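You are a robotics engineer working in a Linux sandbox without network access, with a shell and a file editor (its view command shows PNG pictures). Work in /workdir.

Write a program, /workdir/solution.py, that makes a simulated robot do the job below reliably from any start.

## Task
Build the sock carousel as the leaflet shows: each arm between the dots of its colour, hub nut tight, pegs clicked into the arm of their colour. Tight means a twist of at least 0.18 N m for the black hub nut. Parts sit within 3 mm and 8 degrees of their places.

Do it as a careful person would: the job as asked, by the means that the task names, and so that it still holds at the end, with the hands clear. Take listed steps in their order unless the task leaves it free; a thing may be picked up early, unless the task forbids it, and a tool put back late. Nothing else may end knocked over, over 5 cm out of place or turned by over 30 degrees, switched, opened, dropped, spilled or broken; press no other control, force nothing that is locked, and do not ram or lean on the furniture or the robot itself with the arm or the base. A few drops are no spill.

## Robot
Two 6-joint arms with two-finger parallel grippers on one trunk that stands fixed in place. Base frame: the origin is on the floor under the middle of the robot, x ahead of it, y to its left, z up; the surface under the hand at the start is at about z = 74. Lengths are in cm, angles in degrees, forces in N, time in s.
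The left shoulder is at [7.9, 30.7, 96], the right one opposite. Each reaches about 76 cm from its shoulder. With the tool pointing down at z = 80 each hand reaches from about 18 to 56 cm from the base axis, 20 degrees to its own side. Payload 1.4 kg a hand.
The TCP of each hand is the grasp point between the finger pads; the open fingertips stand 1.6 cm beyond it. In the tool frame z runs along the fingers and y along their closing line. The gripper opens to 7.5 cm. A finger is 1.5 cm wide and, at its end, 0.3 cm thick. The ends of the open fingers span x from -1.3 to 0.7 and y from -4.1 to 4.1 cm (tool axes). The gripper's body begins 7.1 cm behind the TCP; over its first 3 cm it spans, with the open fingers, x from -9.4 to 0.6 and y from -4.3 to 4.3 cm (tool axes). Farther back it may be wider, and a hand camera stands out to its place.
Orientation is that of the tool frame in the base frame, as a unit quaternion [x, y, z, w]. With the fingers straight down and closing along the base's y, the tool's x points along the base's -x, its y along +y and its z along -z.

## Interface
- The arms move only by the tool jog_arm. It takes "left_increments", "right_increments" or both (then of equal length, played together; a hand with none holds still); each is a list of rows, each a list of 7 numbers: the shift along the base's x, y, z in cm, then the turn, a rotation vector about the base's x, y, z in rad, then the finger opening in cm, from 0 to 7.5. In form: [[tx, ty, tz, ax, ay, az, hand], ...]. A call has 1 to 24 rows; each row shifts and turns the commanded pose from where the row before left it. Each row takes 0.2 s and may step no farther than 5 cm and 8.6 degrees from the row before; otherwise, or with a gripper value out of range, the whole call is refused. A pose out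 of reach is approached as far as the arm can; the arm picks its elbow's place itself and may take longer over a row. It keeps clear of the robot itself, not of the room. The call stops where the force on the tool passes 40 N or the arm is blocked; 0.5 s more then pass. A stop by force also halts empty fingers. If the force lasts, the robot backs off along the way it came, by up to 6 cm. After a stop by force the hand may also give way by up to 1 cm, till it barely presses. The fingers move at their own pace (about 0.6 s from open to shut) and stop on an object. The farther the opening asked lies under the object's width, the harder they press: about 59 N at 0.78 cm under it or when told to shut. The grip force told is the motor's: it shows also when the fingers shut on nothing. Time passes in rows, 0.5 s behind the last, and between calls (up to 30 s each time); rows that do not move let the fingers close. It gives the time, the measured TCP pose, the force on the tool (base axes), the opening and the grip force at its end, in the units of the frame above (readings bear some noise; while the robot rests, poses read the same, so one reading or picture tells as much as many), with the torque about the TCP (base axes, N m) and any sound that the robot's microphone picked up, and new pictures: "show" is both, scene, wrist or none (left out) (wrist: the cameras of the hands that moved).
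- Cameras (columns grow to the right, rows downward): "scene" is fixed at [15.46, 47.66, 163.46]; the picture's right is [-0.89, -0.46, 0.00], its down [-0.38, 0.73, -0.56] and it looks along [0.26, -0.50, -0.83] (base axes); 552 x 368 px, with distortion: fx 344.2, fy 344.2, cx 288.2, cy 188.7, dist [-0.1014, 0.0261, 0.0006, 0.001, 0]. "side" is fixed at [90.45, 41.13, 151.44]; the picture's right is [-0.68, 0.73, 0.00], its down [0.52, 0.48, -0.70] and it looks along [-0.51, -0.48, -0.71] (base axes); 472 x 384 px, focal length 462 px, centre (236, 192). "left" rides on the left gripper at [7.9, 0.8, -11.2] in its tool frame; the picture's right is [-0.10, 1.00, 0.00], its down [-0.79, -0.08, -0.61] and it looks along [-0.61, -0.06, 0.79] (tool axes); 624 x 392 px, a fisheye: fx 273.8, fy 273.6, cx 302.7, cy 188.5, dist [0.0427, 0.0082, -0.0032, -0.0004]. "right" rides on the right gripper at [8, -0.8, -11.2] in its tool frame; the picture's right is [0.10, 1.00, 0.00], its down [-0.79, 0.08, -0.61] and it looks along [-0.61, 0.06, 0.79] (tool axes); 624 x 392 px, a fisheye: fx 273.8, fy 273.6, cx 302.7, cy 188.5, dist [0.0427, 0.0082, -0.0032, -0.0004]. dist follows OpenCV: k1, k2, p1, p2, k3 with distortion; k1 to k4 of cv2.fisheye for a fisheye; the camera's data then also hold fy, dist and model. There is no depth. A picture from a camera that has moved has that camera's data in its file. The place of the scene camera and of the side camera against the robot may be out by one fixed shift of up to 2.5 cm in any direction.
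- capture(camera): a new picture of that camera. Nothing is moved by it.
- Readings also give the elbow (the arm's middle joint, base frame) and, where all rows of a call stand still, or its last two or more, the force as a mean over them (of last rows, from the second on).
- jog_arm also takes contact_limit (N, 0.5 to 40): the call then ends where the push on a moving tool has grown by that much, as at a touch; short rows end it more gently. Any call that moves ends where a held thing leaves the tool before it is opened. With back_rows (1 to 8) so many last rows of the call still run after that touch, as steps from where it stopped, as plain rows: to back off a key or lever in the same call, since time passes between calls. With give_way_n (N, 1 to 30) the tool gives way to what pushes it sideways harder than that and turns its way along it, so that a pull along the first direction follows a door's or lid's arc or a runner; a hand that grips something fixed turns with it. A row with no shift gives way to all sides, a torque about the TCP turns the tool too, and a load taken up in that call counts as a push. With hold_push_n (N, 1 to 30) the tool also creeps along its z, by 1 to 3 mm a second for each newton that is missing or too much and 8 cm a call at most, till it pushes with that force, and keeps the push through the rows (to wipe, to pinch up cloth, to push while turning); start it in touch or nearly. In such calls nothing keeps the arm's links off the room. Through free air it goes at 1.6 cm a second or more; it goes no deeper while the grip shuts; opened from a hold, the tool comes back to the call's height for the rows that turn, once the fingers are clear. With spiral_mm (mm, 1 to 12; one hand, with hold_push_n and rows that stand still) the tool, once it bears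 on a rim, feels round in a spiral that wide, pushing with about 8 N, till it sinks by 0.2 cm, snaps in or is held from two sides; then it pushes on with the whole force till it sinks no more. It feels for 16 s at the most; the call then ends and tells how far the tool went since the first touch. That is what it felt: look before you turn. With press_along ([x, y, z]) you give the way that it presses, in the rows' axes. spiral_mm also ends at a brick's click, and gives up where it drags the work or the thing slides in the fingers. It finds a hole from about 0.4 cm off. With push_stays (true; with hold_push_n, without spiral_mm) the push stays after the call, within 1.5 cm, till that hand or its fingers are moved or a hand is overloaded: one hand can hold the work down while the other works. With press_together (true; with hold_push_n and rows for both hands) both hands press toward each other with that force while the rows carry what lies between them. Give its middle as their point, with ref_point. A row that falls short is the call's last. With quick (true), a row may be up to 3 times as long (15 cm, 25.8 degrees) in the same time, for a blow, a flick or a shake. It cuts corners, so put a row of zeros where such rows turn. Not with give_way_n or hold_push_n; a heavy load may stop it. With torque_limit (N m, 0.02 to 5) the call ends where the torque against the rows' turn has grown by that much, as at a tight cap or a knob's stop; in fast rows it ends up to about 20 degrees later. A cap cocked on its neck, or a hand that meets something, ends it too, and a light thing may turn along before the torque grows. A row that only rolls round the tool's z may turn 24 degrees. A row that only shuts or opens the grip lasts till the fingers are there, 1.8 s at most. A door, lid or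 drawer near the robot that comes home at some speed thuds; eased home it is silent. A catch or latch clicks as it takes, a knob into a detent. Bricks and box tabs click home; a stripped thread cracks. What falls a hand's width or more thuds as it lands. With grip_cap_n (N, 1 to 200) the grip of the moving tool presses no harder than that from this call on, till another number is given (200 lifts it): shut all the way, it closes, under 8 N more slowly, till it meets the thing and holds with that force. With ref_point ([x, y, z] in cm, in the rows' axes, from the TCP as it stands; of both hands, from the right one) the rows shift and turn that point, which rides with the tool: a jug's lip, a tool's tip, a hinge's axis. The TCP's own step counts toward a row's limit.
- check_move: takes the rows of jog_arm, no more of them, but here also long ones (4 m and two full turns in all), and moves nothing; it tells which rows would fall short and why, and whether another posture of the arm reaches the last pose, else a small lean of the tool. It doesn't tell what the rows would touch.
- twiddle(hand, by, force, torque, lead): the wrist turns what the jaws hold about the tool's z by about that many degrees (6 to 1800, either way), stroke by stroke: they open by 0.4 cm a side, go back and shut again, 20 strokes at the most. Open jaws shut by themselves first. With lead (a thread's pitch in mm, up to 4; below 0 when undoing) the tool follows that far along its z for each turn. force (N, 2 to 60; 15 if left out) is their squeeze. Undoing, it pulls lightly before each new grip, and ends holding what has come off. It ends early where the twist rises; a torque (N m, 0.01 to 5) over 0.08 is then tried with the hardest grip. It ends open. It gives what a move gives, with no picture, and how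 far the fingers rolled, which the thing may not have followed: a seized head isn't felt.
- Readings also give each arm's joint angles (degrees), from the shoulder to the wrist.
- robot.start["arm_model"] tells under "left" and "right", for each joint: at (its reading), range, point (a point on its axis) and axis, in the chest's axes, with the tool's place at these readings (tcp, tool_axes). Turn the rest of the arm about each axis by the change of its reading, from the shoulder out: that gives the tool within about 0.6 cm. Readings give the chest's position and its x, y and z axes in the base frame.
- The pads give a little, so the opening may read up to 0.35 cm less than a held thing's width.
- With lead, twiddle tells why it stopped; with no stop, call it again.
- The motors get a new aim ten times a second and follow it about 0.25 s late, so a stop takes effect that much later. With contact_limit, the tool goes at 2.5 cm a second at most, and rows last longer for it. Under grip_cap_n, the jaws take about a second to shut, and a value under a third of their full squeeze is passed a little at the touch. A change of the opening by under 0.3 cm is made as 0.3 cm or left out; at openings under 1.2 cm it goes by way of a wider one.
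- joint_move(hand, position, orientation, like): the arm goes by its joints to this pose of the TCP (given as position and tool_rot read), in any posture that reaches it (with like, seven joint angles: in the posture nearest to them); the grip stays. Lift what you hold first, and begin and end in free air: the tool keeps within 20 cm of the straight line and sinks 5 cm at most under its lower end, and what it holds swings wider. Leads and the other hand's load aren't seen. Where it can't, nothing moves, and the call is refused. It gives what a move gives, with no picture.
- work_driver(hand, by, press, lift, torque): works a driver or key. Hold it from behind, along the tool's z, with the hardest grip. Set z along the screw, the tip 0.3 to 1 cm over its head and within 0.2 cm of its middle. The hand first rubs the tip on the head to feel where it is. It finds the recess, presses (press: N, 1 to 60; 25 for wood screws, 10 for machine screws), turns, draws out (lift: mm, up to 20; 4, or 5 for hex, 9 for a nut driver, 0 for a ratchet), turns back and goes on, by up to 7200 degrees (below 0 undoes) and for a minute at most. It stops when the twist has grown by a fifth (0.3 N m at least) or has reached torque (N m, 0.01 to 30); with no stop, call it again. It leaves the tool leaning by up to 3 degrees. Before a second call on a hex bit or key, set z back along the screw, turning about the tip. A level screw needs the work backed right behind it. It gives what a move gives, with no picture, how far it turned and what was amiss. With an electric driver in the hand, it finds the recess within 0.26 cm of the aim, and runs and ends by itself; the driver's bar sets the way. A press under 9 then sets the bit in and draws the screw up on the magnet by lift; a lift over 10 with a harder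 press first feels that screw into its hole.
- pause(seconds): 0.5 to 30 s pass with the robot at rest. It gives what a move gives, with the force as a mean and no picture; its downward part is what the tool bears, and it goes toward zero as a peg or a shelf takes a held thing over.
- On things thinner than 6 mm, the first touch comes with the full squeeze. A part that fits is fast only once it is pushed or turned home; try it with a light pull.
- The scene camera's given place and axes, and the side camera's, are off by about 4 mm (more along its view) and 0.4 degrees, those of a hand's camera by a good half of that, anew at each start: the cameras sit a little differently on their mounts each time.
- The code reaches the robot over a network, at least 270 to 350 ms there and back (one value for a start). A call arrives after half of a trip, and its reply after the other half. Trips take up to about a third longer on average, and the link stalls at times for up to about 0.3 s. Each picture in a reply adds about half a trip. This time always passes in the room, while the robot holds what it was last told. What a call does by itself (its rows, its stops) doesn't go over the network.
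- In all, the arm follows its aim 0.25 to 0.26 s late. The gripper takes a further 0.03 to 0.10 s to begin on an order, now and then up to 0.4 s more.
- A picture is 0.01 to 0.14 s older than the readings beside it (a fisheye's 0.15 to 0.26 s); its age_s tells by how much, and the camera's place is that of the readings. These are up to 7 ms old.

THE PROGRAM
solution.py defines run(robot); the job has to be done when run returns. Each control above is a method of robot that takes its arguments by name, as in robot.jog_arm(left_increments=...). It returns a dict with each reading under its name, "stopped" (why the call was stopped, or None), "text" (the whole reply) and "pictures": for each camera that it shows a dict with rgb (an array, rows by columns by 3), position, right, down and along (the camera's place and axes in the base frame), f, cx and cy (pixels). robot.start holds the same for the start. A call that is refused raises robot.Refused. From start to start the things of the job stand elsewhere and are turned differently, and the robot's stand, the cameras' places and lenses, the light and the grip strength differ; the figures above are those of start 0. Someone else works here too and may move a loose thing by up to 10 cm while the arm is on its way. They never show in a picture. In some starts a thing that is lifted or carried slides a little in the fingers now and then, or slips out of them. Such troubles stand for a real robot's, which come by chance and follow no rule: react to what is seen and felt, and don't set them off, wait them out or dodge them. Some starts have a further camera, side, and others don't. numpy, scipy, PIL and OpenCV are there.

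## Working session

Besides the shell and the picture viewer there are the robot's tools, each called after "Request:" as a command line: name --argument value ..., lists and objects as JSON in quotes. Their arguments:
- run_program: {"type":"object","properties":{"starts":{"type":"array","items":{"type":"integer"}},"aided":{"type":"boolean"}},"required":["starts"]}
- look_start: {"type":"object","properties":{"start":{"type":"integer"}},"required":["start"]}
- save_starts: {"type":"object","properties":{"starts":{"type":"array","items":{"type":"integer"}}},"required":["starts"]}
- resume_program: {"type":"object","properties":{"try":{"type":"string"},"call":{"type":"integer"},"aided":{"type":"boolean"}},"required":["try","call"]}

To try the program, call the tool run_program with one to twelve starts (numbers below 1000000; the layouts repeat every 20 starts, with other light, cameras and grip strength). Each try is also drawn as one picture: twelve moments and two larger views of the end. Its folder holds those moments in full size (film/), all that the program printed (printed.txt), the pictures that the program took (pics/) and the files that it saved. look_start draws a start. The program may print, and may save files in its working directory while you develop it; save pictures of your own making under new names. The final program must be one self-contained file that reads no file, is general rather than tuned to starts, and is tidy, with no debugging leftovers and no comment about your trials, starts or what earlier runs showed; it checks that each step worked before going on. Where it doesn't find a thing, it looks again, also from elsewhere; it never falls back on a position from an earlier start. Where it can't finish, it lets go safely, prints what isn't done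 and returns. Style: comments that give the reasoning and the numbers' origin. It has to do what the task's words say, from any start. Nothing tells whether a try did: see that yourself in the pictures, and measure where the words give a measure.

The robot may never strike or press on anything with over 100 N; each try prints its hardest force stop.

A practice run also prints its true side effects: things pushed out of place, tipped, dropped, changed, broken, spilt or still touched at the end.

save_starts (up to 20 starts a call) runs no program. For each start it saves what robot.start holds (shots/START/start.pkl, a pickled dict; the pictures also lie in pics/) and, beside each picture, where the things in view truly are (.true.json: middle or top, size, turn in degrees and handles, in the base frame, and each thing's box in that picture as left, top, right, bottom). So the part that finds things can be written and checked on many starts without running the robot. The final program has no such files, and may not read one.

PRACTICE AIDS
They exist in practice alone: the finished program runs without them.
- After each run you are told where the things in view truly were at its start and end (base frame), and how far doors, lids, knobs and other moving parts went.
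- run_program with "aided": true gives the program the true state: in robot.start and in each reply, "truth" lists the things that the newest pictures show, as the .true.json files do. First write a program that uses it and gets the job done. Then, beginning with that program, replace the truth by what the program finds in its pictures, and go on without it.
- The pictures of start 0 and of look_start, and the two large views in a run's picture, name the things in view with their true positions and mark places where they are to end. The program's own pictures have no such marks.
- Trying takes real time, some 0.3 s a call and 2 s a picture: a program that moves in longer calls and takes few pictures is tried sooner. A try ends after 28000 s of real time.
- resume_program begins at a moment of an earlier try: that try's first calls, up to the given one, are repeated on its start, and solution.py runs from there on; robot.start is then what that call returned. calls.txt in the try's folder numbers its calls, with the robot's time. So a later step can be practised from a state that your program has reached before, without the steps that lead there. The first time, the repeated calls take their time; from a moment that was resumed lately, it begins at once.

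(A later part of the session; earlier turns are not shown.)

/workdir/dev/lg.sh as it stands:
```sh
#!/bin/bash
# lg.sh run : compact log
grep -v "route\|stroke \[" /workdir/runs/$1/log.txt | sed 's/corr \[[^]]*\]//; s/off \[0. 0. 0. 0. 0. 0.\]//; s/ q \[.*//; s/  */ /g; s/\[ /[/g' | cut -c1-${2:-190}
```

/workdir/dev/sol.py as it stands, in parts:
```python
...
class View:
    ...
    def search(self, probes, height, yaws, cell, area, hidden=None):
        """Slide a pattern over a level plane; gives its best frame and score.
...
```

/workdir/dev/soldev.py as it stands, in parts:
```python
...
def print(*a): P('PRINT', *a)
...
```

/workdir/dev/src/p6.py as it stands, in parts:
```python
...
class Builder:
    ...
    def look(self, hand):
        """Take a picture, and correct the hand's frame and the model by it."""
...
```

Request:
run_program --starts '[5,10,11,12,14,15,17,18,0,8,16,19]' --aided true

```text
start 5: the program ran to its end; ended at 1736 s after 803 calls; force stops 0; side effects: none; picture: runs/027_start5/film.png
truly, at the start (base frame, cm): red carousel arm middle [37.5, -21.0, 75.6], turned -90.0 degrees; orange carousel arm middle [37.5, 29.0, 75.6], turned -90.0 degrees; yellow carousel arm middle [42.5, -21.0, 75.6], turned -90.0 degrees; green carousel arm middle [47.5, 29.0, 75.6], turned -90.0 degrees; blue carousel arm middle [47.5, -21.0, 75.6], turned -90.0 degrees; purple carousel arm middle [42.5, 29.0, 75.6], turned -90.0 degrees; red swivel peg middle [60.0, 24.5, 78.7], turned 0.0 degrees; red swivel peg middle [54.0, -26.9, 78.7], turned 0.0 degrees; orange swivel peg middle [54.0, 29.7, 78.7], turned 0.0 degrees; orange swivel peg middle [54.0, -16.5, 78.7], turned 0.0 degrees; yellow swivel peg middle [60.0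, -26.9, 78.7], turned 0.0 degrees; yellow swivel peg middle [60.0, 29.7, 78.7], turned 0.0 degrees; green swivel peg middle [60.0, -16.5, 78.7], turned 0.0 degrees; green swivel peg middle [54.0, 34.9, 78.7], turned 0.0 degrees; blue swivel peg middle [54.0, -21.7, 78.7], turned 0.0 degrees; blue swivel peg middle [54.0, 24.5, 78.7], turned 0.0 degrees
truly, at the end (base frame, cm): red carousel arm middle [51.9, -2.6, 76.4], turned -92.0 degrees; orange carousel arm middle [58.8, 1.2, 76.4], turned -32.0 degrees; yellow carousel arm middle [59.1, 9.1, 76.4], turned -152.0 degrees; green carousel arm middle [52.4, 13.2, 76.4], turned -92.0 degrees; blue carousel arm middle [45.4, 9.5, 76.4], turned -32.0 degrees; purple carousel arm middle [45.1, 1.6, 76.4], turned 28.0 degrees; red swivel peg middle [52.0, -0.1, 79.8], turned -32.0 degrees; red swivel peg middle [51.8, -5.1, 79.8], turned 29.0 degrees; orange swivel peg middle [56.7, 2.5, 79.8], turned -32.0 degrees; orange swivel peg middle [60.9, -0.2, 79.8], turned 27.0 degrees; yellow swivel peg middle [56.9, 7.9, 79.8], turned 43.0 degrees; yellow swivel peg middle [61.3, 10.3, 79.8], turned -16.0 degrees; green swivel peg middle [52.3, 10.7, 79.8], turned 45.0 degrees; green swivel peg middle [52.5, 15.7, 79.8], turned -17.0 degrees; blue swivel peg middle [43.3, 10.8, 79.8], turned 44.0 degrees; blue swivel peg middle [47.5, 8.2, 79.8], turned -32.0 degrees

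start 10: the program ran to its end; ended at 1729 s after 796 calls; force stops 0; side effects: none; picture: runs/027_start10/film.png
truly, at the start (base frame, cm): red carousel arm middle [37.5, -26.0, 75.6], turned -90.0 degrees; orange carousel arm middle [37.5, 24.0, 75.6], turned -90.0 degrees; yellow carousel arm middle [42.5, -26.0, 75.6], turned -90.0 degrees; green carousel arm middle [47.5, 24.0, 75.6], turned -90.0 degrees; blue carousel arm middle [47.5, -26.0, 75.6], turned -90.0 degrees; purple carousel arm middle [42.5, 24.0, 75.6], turned -90.0 degrees; red swivel peg middle [60.0, 19.5, 78.7], turned 0.0 degrees; red swivel peg middle [54.0, -31.9, 78.7], turned 0.0 degrees; orange swivel peg middle [54.0, 24.7, 78.7], turned 0.0 degrees; orange swivel peg middle [54.0, -21.5, 78.7], turned 0.0 degrees; yellow swivel peg middle [60.0, -31.9, 78.7], turned 0.0 degrees; yellow swivel peg middle [60.0, 24.7, 78.7], turned 0.0 degrees; green swivel peg middle [60.0, -21.5, 78.7], turned 0.0 degrees; green swivel peg middle [54.0, 29.9, 78.7], turned 0.0 degrees; blue swivel peg middle [54.0, -26.7, 78.7], turned 0.0 degrees; blue swivel peg middle [54.0, 19.5, 78.7], turned 0.0 degrees
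truly, at the end (base frame, cm): red carousel arm middle [49.2, -8.2, 76.4], turned -92.0 degrees; orange carousel arm middle [56.2, -4.5, 76.4], turned -32.0 degrees; yellow carousel arm middle [56.4, 3.4, 76.4], turned -152.0 degrees; green carousel arm middle [49.7, 7.6, 76.4], turned -92.0 degrees; blue carousel arm middle [42.7, 3.9, 76.4], turned 148.0 degrees; purple carousel arm middle [42.5, -4.0, 76.4], turned 28.0 degrees; red swivel peg middle [49.2, -5.7, 79.8], turned -47.0 degrees; red swivel peg middle [49.1, -10.6, 79.8], turned 28.0 degrees; orange swivel peg middle [54.0, -3.2, 79.8], turned -32.0 degrees; orange swivel peg middle [58.3, -5.8, 79.8], turned 29.0 degrees; yellow swivel peg middle [54.2, 2.2, 79.8], turned 28.0 degrees; yellow swivel peg middle [58.6, 4.5, 79.8], turned -32.0 degrees; green swivel peg middle [49.6, 5.1, 79.8], turned 44.0 degrees; green swivel peg middle [49.8, 10.1, 79.8], turned -32.0 degrees; blue swivel peg middle [40.6, 5.2, 79.8], turned 43.0 degrees; blue swivel peg middle [44.8, 2.6, 79.8], turned -32.0 degrees

start 11: the program ran to its end; ended at 1639 s after 735 calls; force stops 0; side effects: none; picture: runs/027_start11/film.png
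truly, at the start (base frame, cm): red carousel arm middle [37.5, -21.0, 75.6], turned -90.0 degrees; orange carousel arm middle [37.5, 29.0, 75.6], turned -90.0 degrees; yellow carousel arm middle [42.5, -21.0, 75.6], turned -90.0 degrees; green carousel arm middle [47.5, 29.0, 75.6], turned -90.0 degrees; blue carousel arm middle [46.5, -20.0, 75.6], turned 89.0 degrees; purple carousel arm middle [42.5, 29.0, 75.6], turned -90.0 degrees; red swivel peg middle [60.0, 24.5, 78.7], turned 0.0 degrees; red swivel peg middle [54.0, -26.9, 78.7], turned 0.0 degrees; orange swivel peg middle [54.0, 29.7, 78.7], turned 0.0 degrees; orange swivel peg middle [54.0, -16.5, 78.7], turned 0.0 degrees; yellow swivel peg middle [60.0, -26.9, 78.7], turned 0.0 degrees; yellow swivel peg middle [60.0, 29.7, 78.7], turned 0.0 degrees; green swivel peg middle [60.0, -16.5, 78.7], turned 0.0 degrees; green swivel peg middle [54.0, 34.9, 78.7], turned 0.0 degrees; blue swivel peg middle [54.0, -21.7, 78.7], turned 0.0 degrees; blue swivel peg middle [54.0, 24.5, 78.7], turned 0.0 degrees
truly, at the end (base frame, cm): red carousel arm middle [51.5, -2.7, 76.4], turned -89.0 degrees; orange carousel arm middle [58.4, 1.4, 76.4], turned -29.0 degrees; yellow carousel arm middle [58.2, 9.3, 76.4], turned -149.0 degrees; green carousel arm middle [51.4, 13.2, 76.4], turned -89.0 degrees; blue carousel arm middle [44.5, 9.1, 76.4], turned 151.0 degrees; purple carousel arm middle [44.7, 1.2, 76.4], turned 31.0 degrees; red swivel peg middle [51.5, -0.2, 79.8], turned -29.0 degrees; red swivel peg middle [51.6, -5.2, 79.8], turned 32.0 degrees; orange swivel peg middle [56.2, 2.6, 79.8], turned -28.0 degrees; orange swivel peg middle [60.6, 0.2, 79.8], turned 31.0 degrees; yellow swivel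 peg middle [56.0, 8.0, 79.8], turned 32.0 degrees; yellow swivel peg middle [60.3, 10.6, 79.8], turned -13.0 degrees; green swivel peg middle [51.4, 10.7, 79.8], turned 48.0 degrees; green swivel peg middle [51.3, 15.7, 79.8], turned -14.0 degrees; blue swivel peg middle [42.3, 10.3, 79.8], turned 47.0 degrees; blue swivel peg middle [46.7, 7.9, 79.8], turned -28.0 degrees

start 12: the program ran to its end; ended at 1561 s after 711 calls; force stops 0; side effects: none; picture: runs/027_start12/film.png
truly, at the start (base frame, cm): red carousel arm middle [27.5, -31.0, 75.6], turned -90.0 degrees; orange carousel arm middle [27.5, 19.0, 75.6], turned -90.0 degrees; yellow carousel arm middle [32.1, -30.3, 75.6], turned -76.0 degrees; green carousel arm middle [37.6, 17.3, 75.6], turned -111.0 degrees; blue carousel arm middle [37.5, -31.0, 75.6], turned -90.0 degrees; purple carousel arm middle [32.5, 19.0, 75.6], turned -90.0 degrees; red swivel peg middle [50.0, 14.5, 78.7], turned 0.0 degrees; red swivel peg middle [44.0, -36.9, 78.7], turned 0.0 degrees; orange swivel peg middle [44.0, 19.7, 78.7], turned 0.0 degrees; orange swivel peg middle [44.0, -26.5, 78.7], turned 0.0 degrees; yellow swivel peg middle [50.0, -36.9, 78.7], turned 0.0 degrees; yellow swivel peg middle [50.0, 19.7, 78.7], turned 0.0 degrees; green swivel peg middle [50.0, -26.5, 78.7], turned 0.0 degrees; green swivel peg middle [44.0, 24.9, 78.7], turned 0.0 degrees; blue swivel peg middle [44.0, -31.7, 78.7], turned 0.0 degrees; blue swivel peg middle [44.0, 14.5, 78.7], turned 0.0 degrees
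truly, at the end (base frame, cm): red carousel arm middle [39.0, -14.1, 76.4], turned -91.0 degrees; orange carousel arm middle [45.9, -10.3, 76.4], turned 149.0 degrees; yellow carousel arm middle [46.2, -2.3, 76.4], turned 28.0 degrees; green carousel arm middle [39.4, 1.7, 76.4], turned -91.0 degrees; blue carousel arm middle [32.4, -2.0, 76.4], turned 148.0 degrees; purple carousel arm middle [32.3, -9.9, 76.4], turned -151.0 degrees; red swivel peg middle [39.1, -11.6, 79.8], turned -47.0 degrees; red swivel peg middle [38.9, -16.6, 79.8], turned 29.0 degrees; orange swivel peg middle [43.8, -9.0, 79.8], turned -47.0 degrees; orange swivel peg middle [48.1, -11.6, 79.8], turned 29.0 degrees; yellow swivel peg middle [44.0, -3.5, 79.8], turned 29.0 degrees; yellow swivel peg middle [48.4, -1.1, 79.8], turned -31.0 degrees; green swivel peg middle [39.3, -0.8, 79.8], turned 44.0 degrees; green swivel peg middle [39.4, 4.2, 79.8], turned -46.0 degrees; blue swivel peg middle [34.6, -3.3, 79.8], turned 43.0 degrees; blue swivel peg middle [30.3, -0.7, 79.8], turned -62.0 degrees

start 14: the program ran to its end; ended at 1448 s after 675 calls; force stops 0; side effects: none; picture: runs/027_start14/film.png
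truly, at the start (base frame, cm): red carousel arm middle [27.5, -31.0, 75.6], turned -90.0 degrees; orange carousel arm middle [27.5, 19.0, 75.6], turned -90.0 degrees; yellow carousel arm middle [32.5, -31.0, 75.6], turned -90.0 degrees; green carousel arm middle [37.5, 19.0, 75.6], turned -90.0 degrees; blue carousel arm middle [37.5, -31.0, 75.6], turned -90.0 degrees; purple carousel arm middle [30.6, 18.1, 75.6], turned -90.0 degrees; red swivel peg middle [50.0, 14.5, 78.7], turned 0.0 degrees; red swivel peg middle [44.0, -36.9, 78.7], turned 0.0 degrees; orange swivel peg middle [44.0, 19.7, 78.7], turned 0.0 degrees; orange swivel peg middle [44.0, -26.5, 78.7], turned 0.0 degrees; yellow swivel peg middle [50.0, -36.9, 78.7], turned 0.0 degrees; yellow swivel peg middle [50.0, 19.7, 78.7], turned 0.0 degrees; green swivel peg middle [50.0, -26.5, 78.7], turned 0.0 degrees; green swivel peg middle [44.0, 24.9, 78.7], turned 0.0 degrees; blue swivel peg middle [44.0, -31.7, 78.7], turned 0.0 degrees; blue swivel peg middle [44.0, 14.5, 78.7], turned 0.0 degrees
truly, at the end (base frame, cm): red carousel arm middle [38.5, -13.4, 76.4], turned 86.0 degrees; orange carousel arm middle [45.6, -10.0, 76.4], turned 146.0 degrees; yellow carousel arm middle [46.1, -2.1, 76.4], turned 26.0 degrees; green carousel arm middle [39.6, 2.3, 76.4], turned -94.0 degrees; blue carousel arm middle [32.5, -1.1, 76.4], turned -34.0 degrees; purple carousel arm middle [31.9, -8.9, 76.4], turned 26.0 degrees; red swivel peg middle [38.6, -10.9, 79.8], turned -49.0 degrees; red swivel peg middle [38.2, -15.9, 79.8], turned 26.0 degrees; orange swivel peg middle [43.6, -8.6, 79.8], turned -49.0 degrees; orange swivel peg middle [47.7, -11.4, 79.8], turned 26.0 degrees; yellow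 swivel peg middle [43.9, -3.2, 79.8], turned 41.0 degrees; yellow swivel peg middle [48.4, -1.0, 79.8], turned -34.0 degrees; green swivel peg middle [39.4, -0.2, 79.8], turned 41.0 degrees; green swivel peg middle [39.8, 4.8, 79.8], turned -34.0 degrees; blue swivel peg middle [34.6, -2.5, 79.8], turned 41.0 degrees; blue swivel peg middle [30.4, 0.3, 79.8], turned -50.0 degrees

start 15: the program ran to its end; ended at 1545 s after 709 calls; force stops 0; side effects: none; picture: runs/027_start15/film.png
truly, at the start (base frame, cm): red carousel arm middle [27.5, -31.0, 75.6], turned -90.0 degrees; orange carousel arm middle [27.5, 19.0, 75.6], turned -90.0 degrees; yellow carousel arm middle [32.5, -31.0, 75.6], turned -90.0 degrees; green carousel arm middle [37.5, 19.0, 75.6], turned -90.0 degrees; blue carousel arm middle [37.5, -31.0, 75.6], turned -90.0 degrees; purple carousel arm middle [32.5, 19.0, 75.6], turned -90.0 degrees; red swivel peg middle [50.0, 14.5, 78.7], turned 0.0 degrees; red swivel peg middle [44.0, -36.9, 78.7], turned 0.0 degrees; orange swivel peg middle [44.0, 19.7, 78.7], turned 0.0 degrees; orange swivel peg middle [44.0, -26.5, 78.7], turned 0.0 degrees; yellow swivel peg middle [50.0, -36.9, 78.7], turned 0.0 degrees; yellow swivel peg middle [50.0, 19.7, 78.7], turned 0.0 degrees; green swivel peg middle [50.0, -26.5, 78.7], turned 0.0 degrees; green swivel peg middle [44.0, 24.9, 78.7], turned 0.0 degrees; blue swivel peg middle [44.0, -31.7, 78.7], turned 0.0 degrees; blue swivel peg middle [44.0, 14.5, 78.7], turned 0.0 degrees
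truly, at the end (base frame, cm): red carousel arm middle [38.3, -14.1, 76.4], turned 88.0 degrees; orange carousel arm middle [45.3, -10.4, 76.4], turned 148.0 degrees; yellow carousel arm middle [45.6, -2.5, 76.4], turned -152.0 degrees; green carousel arm middle [38.9, 1.8, 76.4], turned -93.0 degrees; blue carousel arm middle [32.0, -1.9, 76.4], turned -32.0 degrees; purple carousel arm middle [31.6, -9.9, 76.4], turned 28.0 degrees; red swivel peg middle [38.4, -11.6, 79.8], turned -47.0 degrees; red swivel peg middle [38.2, -16.6, 79.8], turned 28.0 degrees; orange swivel peg middle [43.2, -9.1, 79.8], turned -47.0 degrees; orange swivel peg middle [47.4, -11.7, 79.8], turned 28.0 degrees; yellow swivel peg middle [43.4, -3.7, 79.8], turned 28.0 degrees; yellow swivel peg middle [47.8, -1.4, 79.8], turned -32.0 degrees; green swivel peg middle [38.8, -0.7, 79.8], turned 43.0 degrees; green swivel peg middle [39.1, 4.2, 79.8], turned -32.0 degrees; blue swivel peg middle [34.1, -3.3, 79.8], turned 43.0 degrees; blue swivel peg middle [29.8, -0.6, 79.8], turned -48.0 degrees

start 17: the program ran to its end; ended at 1563 s after 715 calls; force stops 0; side effects: none; picture: runs/027_start17/film.png
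truly, at the start (base frame, cm): red carousel arm middle [27.5, -31.0, 75.6], turned -90.0 degrees; orange carousel arm middle [27.5, 19.0, 75.6], turned -90.0 degrees; yellow carousel arm middle [32.5, -31.0, 75.6], turned -90.0 degrees; green carousel arm middle [37.3, 17.4, 75.6], turned -73.0 degrees; blue carousel arm middle [37.5, -31.0, 75.6], turned -90.0 degrees; purple carousel arm middle [32.5, 19.0, 75.6], turned -90.0 degrees; red swivel peg middle [50.0, 14.5, 78.7], turned 0.0 degrees; red swivel peg middle [44.0, -36.9, 78.7], turned 0.0 degrees; orange swivel peg middle [44.0, 19.7, 78.7], turned 0.0 degrees; orange swivel peg middle [44.0, -26.5, 78.7], turned 0.0 degrees; yellow swivel peg middle [50.0, -36.9, 78.7], turned 0.0 degrees; yellow swivel peg middle [50.0, 19.7, 78.7], turned 0.0 degrees; green swivel peg middle [50.0, -26.5, 78.7], turned 0.0 degrees; green swivel peg middle [44.0, 24.9, 78.7], turned 0.0 degrees; blue swivel peg middle [44.0, -31.7, 78.7], turned 0.0 degrees; blue swivel peg middle [44.0, 14.5, 78.7], turned 0.0 degrees
truly, at the end (base frame, cm): red carousel arm middle [39.0, -13.8, 76.4], turned 90.0 degrees; orange carousel arm middle [45.8, -9.8, 76.4], turned 150.0 degrees; yellow carousel arm middle [45.9, -2.0, 76.4], turned 30.0 degrees; green carousel arm middle [39.0, 2.0, 76.4], turned -90.0 degrees; blue carousel arm middle [32.1, -1.9, 76.4], turned -30.0 degrees; purple carousel arm middle [32.1, -9.8, 76.4], turned 30.0 degrees; red swivel peg middle [39.0, -11.3, 79.8], turned -46.0 degrees; red swivel peg middle [39.0, -16.3, 79.8], turned 30.0 degrees; orange swivel peg middle [43.7, -8.6, 79.8], turned -46.0 degrees; orange swivel peg middle [48.0, -11.1, 79.8], turned 30.0 degrees; yellow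 swivel peg middle [43.7, -3.2, 79.8], turned 30.0 degrees; yellow swivel peg middle [48.1, -0.7, 79.8], turned -30.0 degrees; green swivel peg middle [39.0, -0.5, 79.8], turned 45.0 degrees; green swivel peg middle [39.0, 4.5, 79.8], turned -46.0 degrees; blue swivel peg middle [34.3, -3.1, 79.8], turned 45.0 degrees; blue swivel peg middle [30.0, -0.6, 79.8], turned -60.0 degrees

start 18: the program ran to its end; ended at 1712 s after 768 calls; force stops 0; side effects: none; picture: runs/027_start18/film.png
truly, at the start (base frame, cm): red carousel arm middle [37.5, -21.0, 75.6], turned -90.0 degrees; orange carousel arm middle [37.5, 29.0, 75.6], turned -90.0 degrees; yellow carousel arm middle [42.5, -21.0, 75.6], turned -90.0 degrees; green carousel arm middle [47.5, 29.0, 75.6], turned -90.0 degrees; blue carousel arm middle [47.5, -21.0, 75.6], turned -90.0 degrees; purple carousel arm middle [42.5, 29.0, 75.6], turned -90.0 degrees; red swivel peg middle [60.0, 24.5, 78.7], turned 0.0 degrees; red swivel peg middle [54.0, -26.9, 78.7], turned 0.0 degrees; orange swivel peg middle [54.0, 29.7, 78.7], turned 0.0 degrees; orange swivel peg middle [54.0, -16.5, 78.7], turned 0.0 degrees; yellow swivel peg middle [60.0, -26.9, 78.7], turned 0.0 degrees; yellow swivel peg middle [60.0, 29.7, 78.7], turned 0.0 degrees; green swivel peg middle [60.0, -16.5, 78.7], turned 0.0 degrees; green swivel peg middle [54.0, 34.9, 78.7], turned 0.0 degrees; blue swivel peg middle [54.0, -21.7, 78.7], turned 0.0 degrees; blue swivel peg middle [54.0, 24.5, 78.7], turned 0.0 degrees
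truly, at the end (base frame, cm): red carousel arm middle [49.1, -2.3, 76.4], turned -91.0 degrees; orange carousel arm middle [55.9, 1.5, 76.4], turned -31.0 degrees; yellow carousel arm middle [56.1, 9.4, 76.4], turned -151.0 degrees; green carousel arm middle [49.8, 16.3, 76.3], turned -82.0 degrees; blue carousel arm middle [42.4, 9.7, 76.4], turned -31.0 degrees; purple carousel arm middle [42.3, 1.8, 76.4], turned 29.0 degrees; red swivel peg middle [60.0, 24.5, 78.7], turned 0.0 degrees; red swivel peg middle [53.8, -26.8, 78.7], turned 0.0 degrees; orange swivel peg middle [54.0, 29.7, 78.7], turned 0.0 degrees; orange swivel peg middle [53.9, -16.4, 78.7], turned 0.0 degrees; yellow swivel peg middle [54.0, 8.2, 79.8], turned 30.0 degrees; yellow swivel peg middle [60.0, 29.7, 78.7], turned 0.0 degrees; green swivel peg middle [59.8, -16.5, 78.7], turned -7.0 degrees; green swivel peg middle [54.0, 34.9, 78.7], turned 0.0 degrees; blue swivel peg middle [53.9, -21.6, 78.7], turned 0.0 degrees; blue swivel peg middle [54.0, 24.5, 78.7], turned 0.0 degrees

start 0: the program ran to its end; ended at 2259 s after 1052 calls; force stops 1, the hardest at 40 N; side effects: none; picture: runs/027_start0/film.png
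truly, at the start (base frame, cm): red carousel arm middle [32.5, -36.0, 75.6], turned -90.0 degrees; orange carousel arm middle [32.5, 14.0, 75.6], turned -90.0 degrees; yellow carousel arm middle [37.5, -36.0, 75.6], turned -90.0 degrees; green carousel arm middle [42.5, 14.0, 75.6], turned -90.0 degrees; blue carousel arm middle [42.5, -36.0, 75.6], turned -90.0 degrees; purple carousel arm middle [37.5, 14.0, 75.6], turned -90.0 degrees; red swivel peg middle [55.0, 9.5, 78.7], turned 0.0 degrees; red swivel peg middle [49.0, -41.9, 78.7], turned 0.0 degrees; orange swivel peg middle [49.0, 14.7, 78.7], turned 0.0 degrees; orange swivel peg middle [49.0, -31.5, 78.7], turned 0.0 degrees; yellow swivel peg middle [55.0, -41.9, 78.7], turned 0.0 degrees; yellow swivel peg middle [55.0, 14.7, 78.7], turned 0.0 degrees; green swivel peg middle [55.0, -31.5, 78.7], turned 0.0 degrees; green swivel peg middle [49.0, 19.9, 78.7], turned 0.0 degrees; blue swivel peg middle [49.0, -36.7, 78.7], turned 0.0 degrees; blue swivel peg middle [49.0, 9.5, 78.7], turned 0.0 degrees
truly, at the end (base frame, cm): red carousel arm middle [44.3, -22.2, 76.3], turned 80.0 degrees; orange carousel arm middle [50.8, -15.5, 76.4], turned 149.0 degrees; yellow carousel arm middle [51.0, -7.7, 76.4], turned 29.0 degrees; green carousel arm middle [44.1, -3.6, 76.4], turned -91.0 degrees; blue carousel arm middle [37.2, -7.5, 76.4], turned -30.0 degrees; purple carousel arm middle [37.1, -15.4, 76.4], turned -151.0 degrees; red swivel peg middle [52.9, 10.2, 76.7], turned 71.0 degrees; red swivel peg middle [49.0, -41.9, 78.7], turned 0.0 degrees; orange swivel peg middle [48.7, -14.3, 79.8], turned -46.0 degrees; orange swivel peg middle [49.0, -31.5, 78.7], turned 0.0 degrees; yellow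 swivel peg middle [55.0, -41.9, 78.7], turned 0.0 degrees; yellow swivel peg middle [48.8, -8.9, 79.8], turned -45.0 degrees; green swivel peg middle [44.1, -6.1, 79.8], turned 30.0 degrees; green swivel peg middle [49.0, 19.9, 78.7], turned 0.0 degrees; blue swivel peg middle [39.4, -8.8, 79.8], turned 31.0 degrees; blue swivel peg middle [49.0, 9.5, 78.7], turned 14.0 degrees

start 8: the program ran to its end; ended at 1615 s after 731 calls; force stops 0; side effects: none; picture: runs/027_start8/film.png
truly, at the start (base frame, cm): red carousel arm middle [37.5, -21.0, 75.6], turned -90.0 degrees; orange carousel arm middle [37.4, 27.9, 75.6], turned -86.0 degrees; yellow carousel arm middle [42.5, -21.0, 75.6], turned -90.0 degrees; green carousel arm middle [47.5, 29.0, 75.6], turned -90.0 degrees; blue carousel arm middle [47.5, -21.0, 75.6], turned -90.0 degrees; purple carousel arm middle [42.5, 29.0, 75.6], turned -90.0 degrees; red swivel peg middle [60.0, 24.5, 78.7], turned 0.0 degrees; red swivel peg middle [54.0, -26.9, 78.7], turned 0.0 degrees; orange swivel peg middle [54.0, 29.7, 78.7], turned 0.0 degrees; orange swivel peg middle [54.0, -16.5, 78.7], turned 0.0 degrees; yellow swivel peg middle [60.0, -26.9, 78.7], turned 0.0 degrees; yellow swivel peg middle [60.0, 29.7, 78.7], turned 0.0 degrees; green swivel peg middle [60.0, -16.5, 78.7], turned 0.0 degrees; green swivel peg middle [54.0, 34.9, 78.7], turned 0.0 degrees; blue swivel peg middle [54.0, -21.7, 78.7], turned 0.0 degrees; blue swivel peg middle [54.0, 24.5, 78.7], turned 0.0 degrees
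truly, at the end (base frame, cm): red carousel arm middle [52.0, -2.9, 76.4], turned -91.0 degrees; orange carousel arm middle [58.9, 0.9, 76.4], turned -31.0 degrees; yellow carousel arm middle [59.0, 8.8, 76.4], turned -152.0 degrees; green carousel arm middle [52.3, 13.0, 76.4], turned 89.0 degrees; blue carousel arm middle [45.4, 9.1, 76.4], turned -31.0 degrees; purple carousel arm middle [45.2, 1.2, 76.4], turned 29.0 degrees; red swivel peg middle [52.0, -0.4, 79.8], turned -31.0 degrees; red swivel peg middle [51.9, -5.4, 79.8], turned 29.0 degrees; orange swivel peg middle [56.8, 2.2, 79.8], turned -31.0 degrees; orange swivel peg middle [61.0, -0.4, 79.8], turned 27.0 degrees; yellow swivel peg middle [56.8, 7.6, 79.8], turned 43.0 degrees; yellow swivel peg middle [61.2, 10.0, 79.8], turned -15.0 degrees; green swivel peg middle [52.2, 10.5, 79.8], turned 45.0 degrees; green swivel peg middle [52.3, 15.5, 79.8], turned -16.0 degrees; blue swivel peg middle [43.2, 10.4, 79.8], turned 44.0 degrees; blue swivel peg middle [47.5, 7.8, 79.8], turned -31.0 degrees

start 16: the program ran to its end; ended at 1757 s after 794 calls; force stops 1, the hardest at 40 N; side effects: none; picture: runs/027_start16/film.png
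truly, at the start (base frame, cm): red carousel arm middle [37.5, -21.0, 75.6], turned -90.0 degrees; orange carousel arm middle [37.5, 29.0, 75.6], turned -90.0 degrees; yellow carousel arm middle [42.5, -21.0, 75.6], turned -90.0 degrees; green carousel arm middle [47.5, 29.0, 75.6], turned -90.0 degrees; blue carousel arm middle [47.5, -21.0, 75.6], turned -90.0 degrees; purple carousel arm middle [42.5, 29.0, 75.6], turned -90.0 degrees; red swivel peg middle [60.0, 24.5, 78.7], turned 0.0 degrees; red swivel peg middle [54.0, -26.9, 78.7], turned 0.0 degrees; orange swivel peg middle [54.0, 29.7, 78.7], turned 0.0 degrees; orange swivel peg middle [54.0, -16.5, 78.7], turned 0.0 degrees; yellow swivel peg middle [60.0, -26.9, 78.7], turned 0.0 degrees; yellow swivel peg middle [60.0, 29.7, 78.7], turned 0.0 degrees; green swivel peg middle [60.0, -16.5, 78.7], turned 0.0 degrees; green swivel peg middle [54.0, 34.9, 78.7], turned 0.0 degrees; blue swivel peg middle [54.0, -21.7, 78.7], turned 0.0 degrees; blue swivel peg middle [54.0, 24.5, 78.7], turned 0.0 degrees
truly, at the end (base frame, cm): red carousel arm middle [54.6, -4.0, 76.4], turned -88.0 degrees; orange carousel arm middle [61.4, 0.2, 76.4], turned -28.0 degrees; yellow carousel arm middle [61.0, 8.1, 76.4], turned -148.0 degrees; green carousel arm middle [54.1, 11.9, 76.4], turned -88.0 degrees; blue carousel arm middle [47.4, 7.7, 76.4], turned -28.0 degrees; purple carousel arm middle [47.7, -0.2, 76.4], turned 32.0 degrees; red swivel peg middle [54.5, -1.5, 79.8], turned -29.0 degrees; red swivel peg middle [54.6, -6.5, 79.8], turned 31.0 degrees; orange swivel peg middle [59.2, 1.4, 79.8], turned -28.0 degrees; orange swivel peg middle [63.6, -1.0, 79.8], turned 30.0 degrees; yellow swivel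 peg middle [58.9, 6.7, 79.8], turned 31.0 degrees; yellow swivel peg middle [63.1, 9.4, 79.8], turned -26.0 degrees; green swivel peg middle [54.2, 9.4, 79.8], turned 47.0 degrees; green swivel peg middle [54.1, 14.4, 79.8], turned -13.0 degrees; blue swivel peg middle [45.2, 8.9, 79.8], turned 48.0 degrees; blue swivel peg middle [49.6, 6.5, 79.8], turned -28.0 degrees

start 19: the program ran to its end; ended at 1662 s after 730 calls; force stops 0; side effects: none; picture: runs/027_start19/film.png
truly, at the start (base frame, cm): red carousel arm middle [37.5, -36.0, 75.6], turned -90.0 degrees; orange carousel arm middle [37.5, 14.0, 75.6], turned -90.0 degrees; yellow carousel arm middle [42.5, -36.0, 75.6], turned -90.0 degrees; green carousel arm middle [47.5, 14.0, 75.6], turned -90.0 degrees; blue carousel arm middle [47.5, -36.0, 75.6], turned -90.0 degrees; purple carousel arm middle [42.5, 14.0, 75.6], turned -90.0 degrees; red swivel peg middle [60.0, 9.5, 78.7], turned 0.0 degrees; red swivel peg middle [54.0, -41.9, 78.7], turned 0.0 degrees; orange swivel peg middle [54.0, 14.7, 78.7], turned 0.0 degrees; orange swivel peg middle [54.0, -31.5, 78.7], turned 0.0 degrees; yellow swivel peg middle [60.0, -41.9, 78.7], turned 0.0 degrees; yellow swivel peg middle [60.0, 14.7, 78.7], turned 0.0 degrees; green swivel peg middle [60.0, -31.5, 78.7], turned 0.0 degrees; green swivel peg middle [54.0, 19.9, 78.7], turned 0.0 degrees; blue swivel peg middle [54.0, -36.7, 78.7], turned 0.0 degrees; blue swivel peg middle [54.0, 9.5, 78.7], turned 0.0 degrees
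truly, at the end (base frame, cm): red carousel arm middle [49.1, -19.6, 76.4], turned 85.0 degrees; orange carousel arm middle [56.3, -16.2, 76.4], turned 145.0 degrees; yellow carousel arm middle [57.0, -8.4, 76.4], turned 25.0 degrees; green carousel arm middle [50.6, -3.8, 76.4], turned -95.0 degrees; blue carousel arm middle [43.4, -7.1, 76.4], turned -35.0 degrees; purple carousel arm middle [42.7, -15.0, 76.4], turned -155.0 degrees; red swivel peg middle [49.4, -17.1, 79.8], turned -52.0 degrees; red swivel peg middle [48.9, -22.1, 79.8], turned 10.0 degrees; orange swivel peg middle [54.3, -14.8, 79.8], turned -50.0 degrees; orange swivel peg middle [58.4, -17.7, 79.8], turned 10.0 degrees; yellow swivel peg middle [59.3, -7.3, 79.8], turned 26.0 degrees; yellow swivel peg middle [54.8, -9.4, 79.8], turned -36.0 degrees; green swivel peg middle [50.4, -6.2, 79.8], turned 26.0 degrees; green swivel peg middle [50.8, -1.3, 79.8], turned -35.0 degrees; blue swivel peg middle [45.4, -8.6, 79.8], turned 25.0 degrees; blue swivel peg middle [41.4, -5.7, 79.8], turned -51.0 degrees
```

```bash
cd /workdir/runs && for s in 5 10 11 12 14 15 17 18 0 8 16 19; do echo "== $s"; grep -h "PRINT" 027_start$s/log.txt | cut -c1-130 | awk '{k=$0; sub(/^\[[^]]*\]/,"",k); if(k!=p) print; p=k}' | head -7; done; cd ../dev; ./lg.sh 027_start18 210 | awk '/STEP green arm/{f=1} f{print; n++} n>26{exit}'
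```

```text
== 5
[ 803 1735.7] PRINT The carousel is built.
== 10
[ 796 1728.9] PRINT The carousel is built.
== 11
[ 735 1638.9] PRINT The carousel is built.
== 12
[ 711 1560.7] PRINT The carousel is built.
== 14
[ 675 1448.1] PRINT The carousel is built.
== 15
[ 124  286.4] PRINT the yellow arm is not where it was
[ 709 1545.0] PRINT The carousel is built.
== 17
[ 715 1562.7] PRINT The carousel is built.
== 18
[ 494 1122.0] PRINT the right hand was stopped: stopped in row 4 (right hand): the arm was blocked; the commanded pose is now the 
[ 768 1711.5] PRINT Not done: the green peg is not fitted, the orange peg is not fitted, the red peg is not fitted, the purple peg
== 0
[  44  101.7] PRINT the red arm is not where it was
[ 461 1015.4] PRINT the left hand was stopped: stopped in row 4 (left hand): the arm was blocked; the commanded pose is now the me
[ 521 1142.1] PRINT the left hand was stopped: stopped in row 4 (left hand): the force on the tool passed its limit at 40 N (the r
[ 537 1173.8] PRINT the left hand was stopped: stopped in row 4 (left hand): the arm was blocked; the commanded pose is now the me
[ 619 1344.3] PRINT the red peg is not where it was
[ 754 1623.6] PRINT the red peg is not to be found
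[1052 2258.4] PRINT Not done: the yellow peg is not fitted, the orange peg is not fitted, the red peg is not fitted, the green peg
== 8
[ 731 1615.1] PRINT The carousel is built.
== 16
[ 535 1196.9] PRINT the left hand was stopped: stopped in row 4 (left hand): the force on the tool passed its limit at 40 N (the r
[ 794 1756.9] PRINT The carousel is built.
== 19
[ 730 1661.7] PRINT The carousel is built.
[14 40.4] ==== STEP green arm
[14 40.4] pick left green arm lean 5 [-5.57 45.04 90.1 45.25 -3.59 -83.01]
[17 49.9] look7 l sup 0.94 wheel [49.79 4.57] 1.1 15/15 green arm 76/81 true [47.5, 29.0, 75.6] yaw -90.0 tilt 0 est-true [0.04 0.02 0. ] -0.3
[19 54.2] look8 l sup 0.89 wheel [49.79 4.57] 1.1 11/12 green arm 26/59 off [0.07 -0.01 0. 0. 0. 0.03] true [48.2, 35.1, 75.6] yaw -90.0 tilt 0 est-true [0.06 -5.86 0. ] 0.2
[21 58.6] refit green arm None 26 -> 30 70 [-0.01 0.59 -0. 0. 0. -0.02]
[21 58.6] look9 l sup 0.88 wheel [49.79 4.57] 1.1 2/2 green arm 30/70 off [0.11 -0. 0. 0. 0. -0.02] true [48.2, 35.1, 75.6] yaw -90.0 tilt 0 est-true [0.06 -5.01 -0. ] 0.2
[23 62.9] look10 l sup 0.89 wheel [49.79 4.57] 1.1 0/0 green arm 31/70 off [0.04 -0. 0. 0. 0. -0.01] true [48.2, 35.1, 75.6] yaw -90.0 tilt 0 est-true [0.05 -4.74 -0. ] 0.3
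[25 67.3] look11 l sup 0.87 wheel [49.79 4.57] 1.1 0/0 green arm 31/70 off [0.08 -0. 0. 0. 0. 0.04] true [48.2, 35.1, 75.6] yaw -90.0 tilt 0 est-true [0.04 -4.35 -0. ] 0.2
[27 71.7] refit green arm None 30 -> 41 70 [-0.03 1.22 0. 0. 0. -0.01]
[27 71.7] look12 l sup 0.90 wheel [49.79 4.57] 1.1 0/0 green arm 41/70 off [0.1 -0. 0. 0. 0. -0.01] true [48.2, 35.1, 75.6] yaw -90.0 tilt 0 est-true [0.04 -2.84 -0. ] 0.4
[29 76.0] look13 l sup 0.91 wheel [49.79 4.57] 1.1 0/0 green arm 37/70 off [0. 0. 0. 0. 0. -0.01] true [48.2, 35.1, 75.6] yaw -90.0 tilt 0 est-true [0.03 -2.79 -0. ] 0.4
[29 76.0] settled [0. 0.05 -0.06 0.03 0.05 0.09]
[31 80.2] width 1.32
[32 80.2] look14 l sup 0.92 wheel [49.79 4.57] 1.1 0/0 green arm 26/44 off [0.01 0. 0. 0. 0. -0.02] true [48.1, 35.1, 75.6] yaw -90.0 tilt 0 est-true [0.08 -2.79 -0. ] 0.2
[35 86.4] look15 l sup 0.83 wheel [49.75 4.58] 1.1 159/180 green arm 23/44 off [-0. -0. -0. -0.19 -0.01 -0. ] true [48.7, 15.2, 81.6] yaw -90.0 tilt 1 est-true [-0.02 -2.61 -0.14] -0.5
[37 90.7] look16 l sup 0.79 wheel [49.74 4.57] 1.1 146/173 green arm 21/44 off [-0.01 0.01 0. -0.12 0.19 -0.08] true [48.8, 14.6, 78.5] yaw -90.0 tilt 3 est-true [0.05 -2.67 0.05] 0.2
[40 98.7] look17 l sup 0.77 wheel [49.71 4.57] 1.0 141/171 green arm 21/44 off [0.01 -0. -0. -0.09 -0.19 0.01] true [49.0, 14.6, 78.0] yaw -90.0 tilt 2 est-true [-0.05 -2.54 0.03] -0.4
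[44 110.4] look18 l sup 0.79 wheel [49.72 4.57] 1.1 143/172 green arm 28/48 off [0.01 0. -0. 0.32 -0.11 0.06] true [48.9, 14.5, 77.7] yaw -90.0 tilt 3 est-true [0.05 -2.6 0.16] -0.4
[44 110.4] settled [-0.04 -0.01 -0.06 0.2 -0.01 -0.37]
[46 113.1] look19 l sup 0.76 wheel [49.7 4.57] 1.2 115/144 green arm 27/48 off [-0.01 0.01 0. 0.31 0.19 0.01] true [48.9, 14.7, 76.6] yaw -89.0 tilt 2 est-true [0.05 -2.61 -0.02] -0.4
[48 116.4] width 2.84
[50 118.3] look20 l sup 0.80 wheel [49.72 4.58] 1.3 143/166 green arm 23/47 off [0.05 0. -0.07 -0.52 -0.95 0.29] true [48.9, 14.7, 76.3] yaw -89.0 tilt 6 est-true [0.05 -2.74 0.04] -0.5
[50 118.3] ==== STEP purple arm
[50 118.3] pick left purple arm lean 5 [-6.52 36.08 106.8 37.57 -3.72 -82.32]
[52 122.5] look21 l sup 0.93 wheel [49.69 4.61] 1.2 39/56 purple arm 74/81 true [42.5, 29.0, 75.6] yaw -90.0 tilt 0 est-true [0.05 0.01 0. ] -0.2
[54 126.9] look22 l sup 0.94 wheel [49.69 4.61] 1.2 17/34 purple arm 69/70 true [42.5, 29.0, 75.6] yaw -90.0 tilt 0 est-true [0.08 0.01 0. ] -0.2
[54 126.9] settled [-0.08 0.04 0.42 -0.19 0.15 -0.17]
```

```bash
cd /workdir/dev; ./lg.sh 027_start0 200 | awk '/STEP red arm/{f=1} f{print; n++} n>17{exit}'; grep -B6 -A3 "PRINT the left hand was" ../runs/027_start0/log.txt | sed 's/corr \[[^]]*\]//; s/off \[[^]]*\]//; s/  */ /g' | cut -c1-230 | head -24;  grep -B6 -A2 "PRINT the right hand was" ../runs/027_start18/log.txt | sed 's/corr \[[^]]*\]//; s/off \[[^]]*\]//; s/  */ /g' | cut -c1-230 | head -10
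```

```text
[40 92.4] ==== STEP red arm
[40 92.4] pick right red arm lean 5 [-18.09 21.94 131.01 26.18 -4.51 -72.41]
[42 97.4] look16 r sup 0.94 wheel [44.31 -13.53] -0.1 7/7 red arm 81/81 true [32.5, -36.0, 75.6] yaw -90.0 tilt 0 est-true [0.08 -0.03 0. ] -0.1
[44 101.7] look17 r sup 0.74 wheel [44.31 -13.53] -0.1 0/0 red arm 0/81 true [31.0, -30.8, 75.6] yaw -92.0 tilt 0 est-true [1.58 -5.23 0. ] 1.9
[44 101.7] PRINT the red arm is not where it was
[44 101.7] ==== STEP red arm
[44 101.7] pick right red arm lean 5 [-15.69 18.6 137.1 23.71 -5.23 -77.19]
[46 105.6] look18 r sup 0.91 wheel [44.31 -13.53] -0.1 14/14 red arm 51/81 off [0.02 -0. 0. 0. 0. 0. ] true [31.0, -30.8, 75.6] yaw -92.0 tilt 0 est-true [0.01 -2.78 0. ] 0.4
[48 109.9] look19 r sup 0.90 wheel [44.31 -13.53] -0.1 14/14 red arm 48/81 off [0.01 0. 0. 0. 0. -0.01] true [31.0, -30.8, 75.6] yaw -92.0 tilt 0 est-true [0.02 -2.75 0. ] 0.2
[50 114.2] look20 r sup 0.89 wheel [44.31 -13.53] -0.1 13/13 red arm 48/81 off [0. -0. 0. 0. 0. -0.] true [31.0, -30.8, 75.6] yaw -92.0 tilt 0 est-true [0.02 -2.73 0. ] 0.3
[50 114.2] settled [-0.1 -0. -0.06 -0.08 -0.07 -0.16]
[52 118.3] width 1.33
[53 118.3] look21 r sup 0.94 wheel [44.31 -13.53] -0.1 8/8 red arm 27/44 off [0.01 -0.01 0. 0. 0. 0.08] true [31.1, -30.8, 75.7] yaw -91.0 tilt 0 est-true [0.01 -2.66 -0.1 ] 0.1
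[57 131.1] look22 r sup 0.89 wheel [44.26 -13.52] -0.0 175/185 red arm 25/44 off [0.01 -0.01 -0.01 0.02 -0.26 0.18] true [43.7, -22.0, 81.2] yaw 90.0 tilt 2 est-true [0.04 2.65 -0.08] 0.2
[59 135.4] look23 r sup 0.88 wheel [44.26 -13.52] 0.0 164/171 red arm 23/44 off [-0.02 -0. -0. 0.01 0.23 0.02] true [43.8, -21.7, 78.4] yaw 90.0 tilt 4 est-true [0.01 2.81 0.05] -0.1
[61 139.7] look24 r sup 0.89 wheel [44.27 -13.52] -0.0 160/168 red arm 26/44 off [0. -0. -0. -0.04 -0.1 -0. ] true [44.1, -21.7, 78.0] yaw 90.0 tilt 3 est-true [-0.08 2.82 -0.06] 0.4
[61 139.7] settled [0.02 0.01 0.02 0.41 0.45 0.41]
[63 142.6] look25 r sup 0.87 wheel [44.25 -13.52] 0.0 140/146 red arm 24/44 off [-0.01 0.02 0. 0.04 0.11 -0.16] true [44.0, -21.7, 76.6] yaw 90.0 tilt 3 est-true [0.01 2.79 -0.02] -0.0
[ 448 988.5] route room 2.9 rows 22 top 91.8
[ 450 994.2] look114 l sup 0.91 wheel [ 43.98 -13.81] -0.5 99/103 red peg 21/21 true [43.6, -16.3, 84.5] yaw -46.0 tilt 1 est-true [-0.03 -0.03 -0.06] 0.7
[ 451 998.4] stroke [ 0.18 0.25 0.83 -0.09 0.25 0.1 ]
[ 452 998.4] look115 l sup 0.89 wheel [ 44.02 -13.84] -0.6 95/98 red peg 21/21 true [43.6, -16.7, 82.3] yaw -46.0 tilt 1 est-true [ 0.02 -0.02 -0.03] 1.0 foot [ 0. -0.04 1.48]
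[ 452 998.4] settled [-0.01 0. 0.88 0.04 0.18 -0.67] q [-52.09 57.48 53.06 33.55 3.2 3.42] lag [ 0.45 1.14 0.25 -0.09 0.85 0.65]
[ 461 1015.4] TEXT ['stops so far: 1', 'stopped in row 4 (left hand): the arm was blocked; the commanded pose is now the measured one']
[ 461 1015.4] PRINT the left hand was stopped: stopped in row 4 (left hand): the arm was blocked; the commanded pose is now the measured one
[ 461 1015.4] ==== STEP red peg
[ 461 1015.4] route room 4.0 rows 9 top 87.1
[ 462 1018.4] TEXT ['stops so far: 1']
--
[ 475 1046.9] TEXT ['stops so far: 1']
[ 476 1048.6] TEXT ['stops so far: 1']
[ 477 1050.2] TEXT ['stops so far: 1']
[ 478 1051.8] TEXT ['stops so far: 1']
[ 479 1053.5] TEXT ['stops so far: 1']
[ 480 1055.6] TEXT ['stops so far: 2', 'stopped in row 4 (left hand): the arm was blocked; the commanded pose is now the measured one']
[ 480 1055.6] PRINT the left hand was stopped: stopped in row 4 (left hand): the arm was blocked; the commanded pose is now the measured one
[ 480 1055.6] PUT BACK red peg
[ 480 1055.6] route room 3.1 rows 24 top 92.2
[ 481 1061.3] TEXT ['stops so far: 2']
--
[ 516 1133.6] TEXT ['stops so far: 2']
[ 517 1135.3] TEXT ['stops so far: 2']
[ 482 1098.0] stroke [ 0.34 -0.33 -0.04 0. -0.27 -0.39]
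[ 483 1101.7] stroke [-0.01 -0.22 -0.11 0.09 -0.01 -0.2 ]
[ 484 1105.4] stroke [-0.02 0.02 -0.07 0.06 -0.03 -0.1 ]
[ 485 1105.4] look121 r sup 0.81 wheel [49.91 5.07] 1.2 82/103 green peg 15/15 true [48.9, 9.8, 81.3] yaw 44.0 tilt 0 est-true [-0.02 0.11 0. ] -0.7 foot [0.02 0.1 0.51]
[ 485 1105.4] settled [-0.09 0.02 -0.08 -0.36 0.24 -0.99] q [41.71 52.99 65.5 26.41 3.89 0.66] lag [ 0.43 1.77 0.87 -1.3 1.08 1.01]
[ 494 1122.0] TEXT ['stops so far: 1', 'stopped in row 4 (right hand): the arm was blocked; the commanded pose is now the measured one']
[ 494 1122.0] PRINT the right hand was stopped: stopped in row 4 (right hand): the arm was blocked; the commanded pose is now the measured one
[ 494 1122.0] ==== STEP green peg
[ 494 1122.0] route room 3.8 rows 9 top 86.9
--
```

```bash
cd /workdir/dev; cat > st1.py <<'E'
import re,glob,sys,numpy as np,collections
S=collections.defaultdict(list)
for f in sorted(glob.glob(f'/workdir/runs/{sys.argv[1]}_*/log.txt')):
    held=False; kind=None; phase='loose'
    for l in open(f):
        if 'STEP' in l: phase='loose'
        m=re.search(r'width (\S+)',l)
        if m: phase='held' if phase=='loose' else 'after' 
        m=re.search(r'look(\d+) .*? (\w+ arm|nut|\w+ peg) (\d+)/(\d+)(.*)',l)
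        if m and int(m[4])>0:
            e=re.search(r'est-true \[(.*?)\]',l); err=np.abs(np.array(e[1].split(),float)).max() if e else 0
            S[m[2].split()[-1],phase,err<0.5].append((int(m[3])/int(m[4]),int(m[4]),f[14:26].split('/')[0]+':'+m[1]))
for k in sorted(S):
    v=sorted(S[k]); print(k,len(v),np.round(np.percentile([x[0] for x in v],[0,1,5,50,100]),2),[(round(a,2),b,c) for a,b,c in (v[:4] if k[2] else v[-2:])])
E
python st1.py 027
```

```text
('arm', 'after', np.False_) 2 [0.49 0.49 0.5  0.55 0.6 ] [(0.49, 47, '027_start18:20'), (0.6, 48, '027_start0:26')]
('arm', 'after', np.True_) 71 [0.86 0.86 0.95 1.   1.  ] [(0.86, 35, '027_start18:65'), (0.87, 30, '027_start15:54'), (0.93, 29, '027_start8:51'), (0.95, 55, '027_start17:15')]
('arm', 'held', np.False_) 11 [0.48 0.48 0.48 0.56 0.61] [(0.59, 44, '027_start18:14'), (0.61, 44, '027_start0:21')]
('arm', 'held', np.True_) 365 [0.   0.58 0.77 0.93 1.  ] [(0.0, 1, '027_start11:58'), (0.4, 15, '027_start11:57'), (0.44, 9, '027_start8:50'), (0.46, 13, '027_start8:49')]
('arm', 'loose', np.False_) 11 [0.   0.   0.   0.44 0.63] [(0.59, 81, '027_start0:20'), (0.63, 81, '027_start0:18')]
('arm', 'loose', np.True_) 188 [0.83 0.87 0.91 0.99 1.  ] [(0.83, 81, '027_start17:9'), (0.86, 81, '027_start17:36'), (0.87, 70, '027_start16:34'), (0.88, 64, '027_start16:33')]
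('nut', 'after', True) 391 [0.31 0.42 0.52 0.66 0.85] [(0.31, 42, '027_start0:102'), (0.32, 38, '027_start10:115'), (0.32, 38, '027_start10:117'), (0.4, 40, '027_start10:114')]
('nut', 'held', True) 56 [0.61 0.61 0.65 0.84 1.  ] [(0.61, 44, '027_start0:65'), (0.61, 44, '027_start12:66'), (0.63, 43, '027_start0:64'), (0.65, 46, '027_start11:65')]
('nut', 'loose', True) 62 [0.53 0.55 0.59 0.77 0.98] [(0.53, 53, '027_start15:72'), (0.56, 55, '027_start19:67'), (0.58, 53, '027_start19:68'), (0.59, 58, '027_start0:59')]
('peg', 'after', np.True_) 246 [0.68 0.75 0.84 0.96 1.  ] [(0.68, 25, '027_start15:158'), (0.72, 40, '027_start0:290'), (0.75, 40, '027_start0:321'), (0.76, 29, '027_start15:137')]
('peg', 'held', np.True_) 545 [0.   0.64 0.79 1.   1.  ] [(0.0, 4, '027_start11:144'), (0.25, 4, '027_start16:107'), (0.5, 10, '027_start12:129'), (0.56, 9, '027_start10:197')]
('peg', 'loose', np.False_) 1 [0.08 0.08 0.08 0.08 0.08] [(0.07, 40, '027_start0:153')]
('peg', 'loose', np.True_) 378 [0.74 0.84 0.9  1.   1.  ] [(0.74, 34, '027_start19:154'), (0.75, 32, '027_start5:118'), (0.76, 37, '027_start5:119'), (0.82, 22, '027_start19:101')]
```

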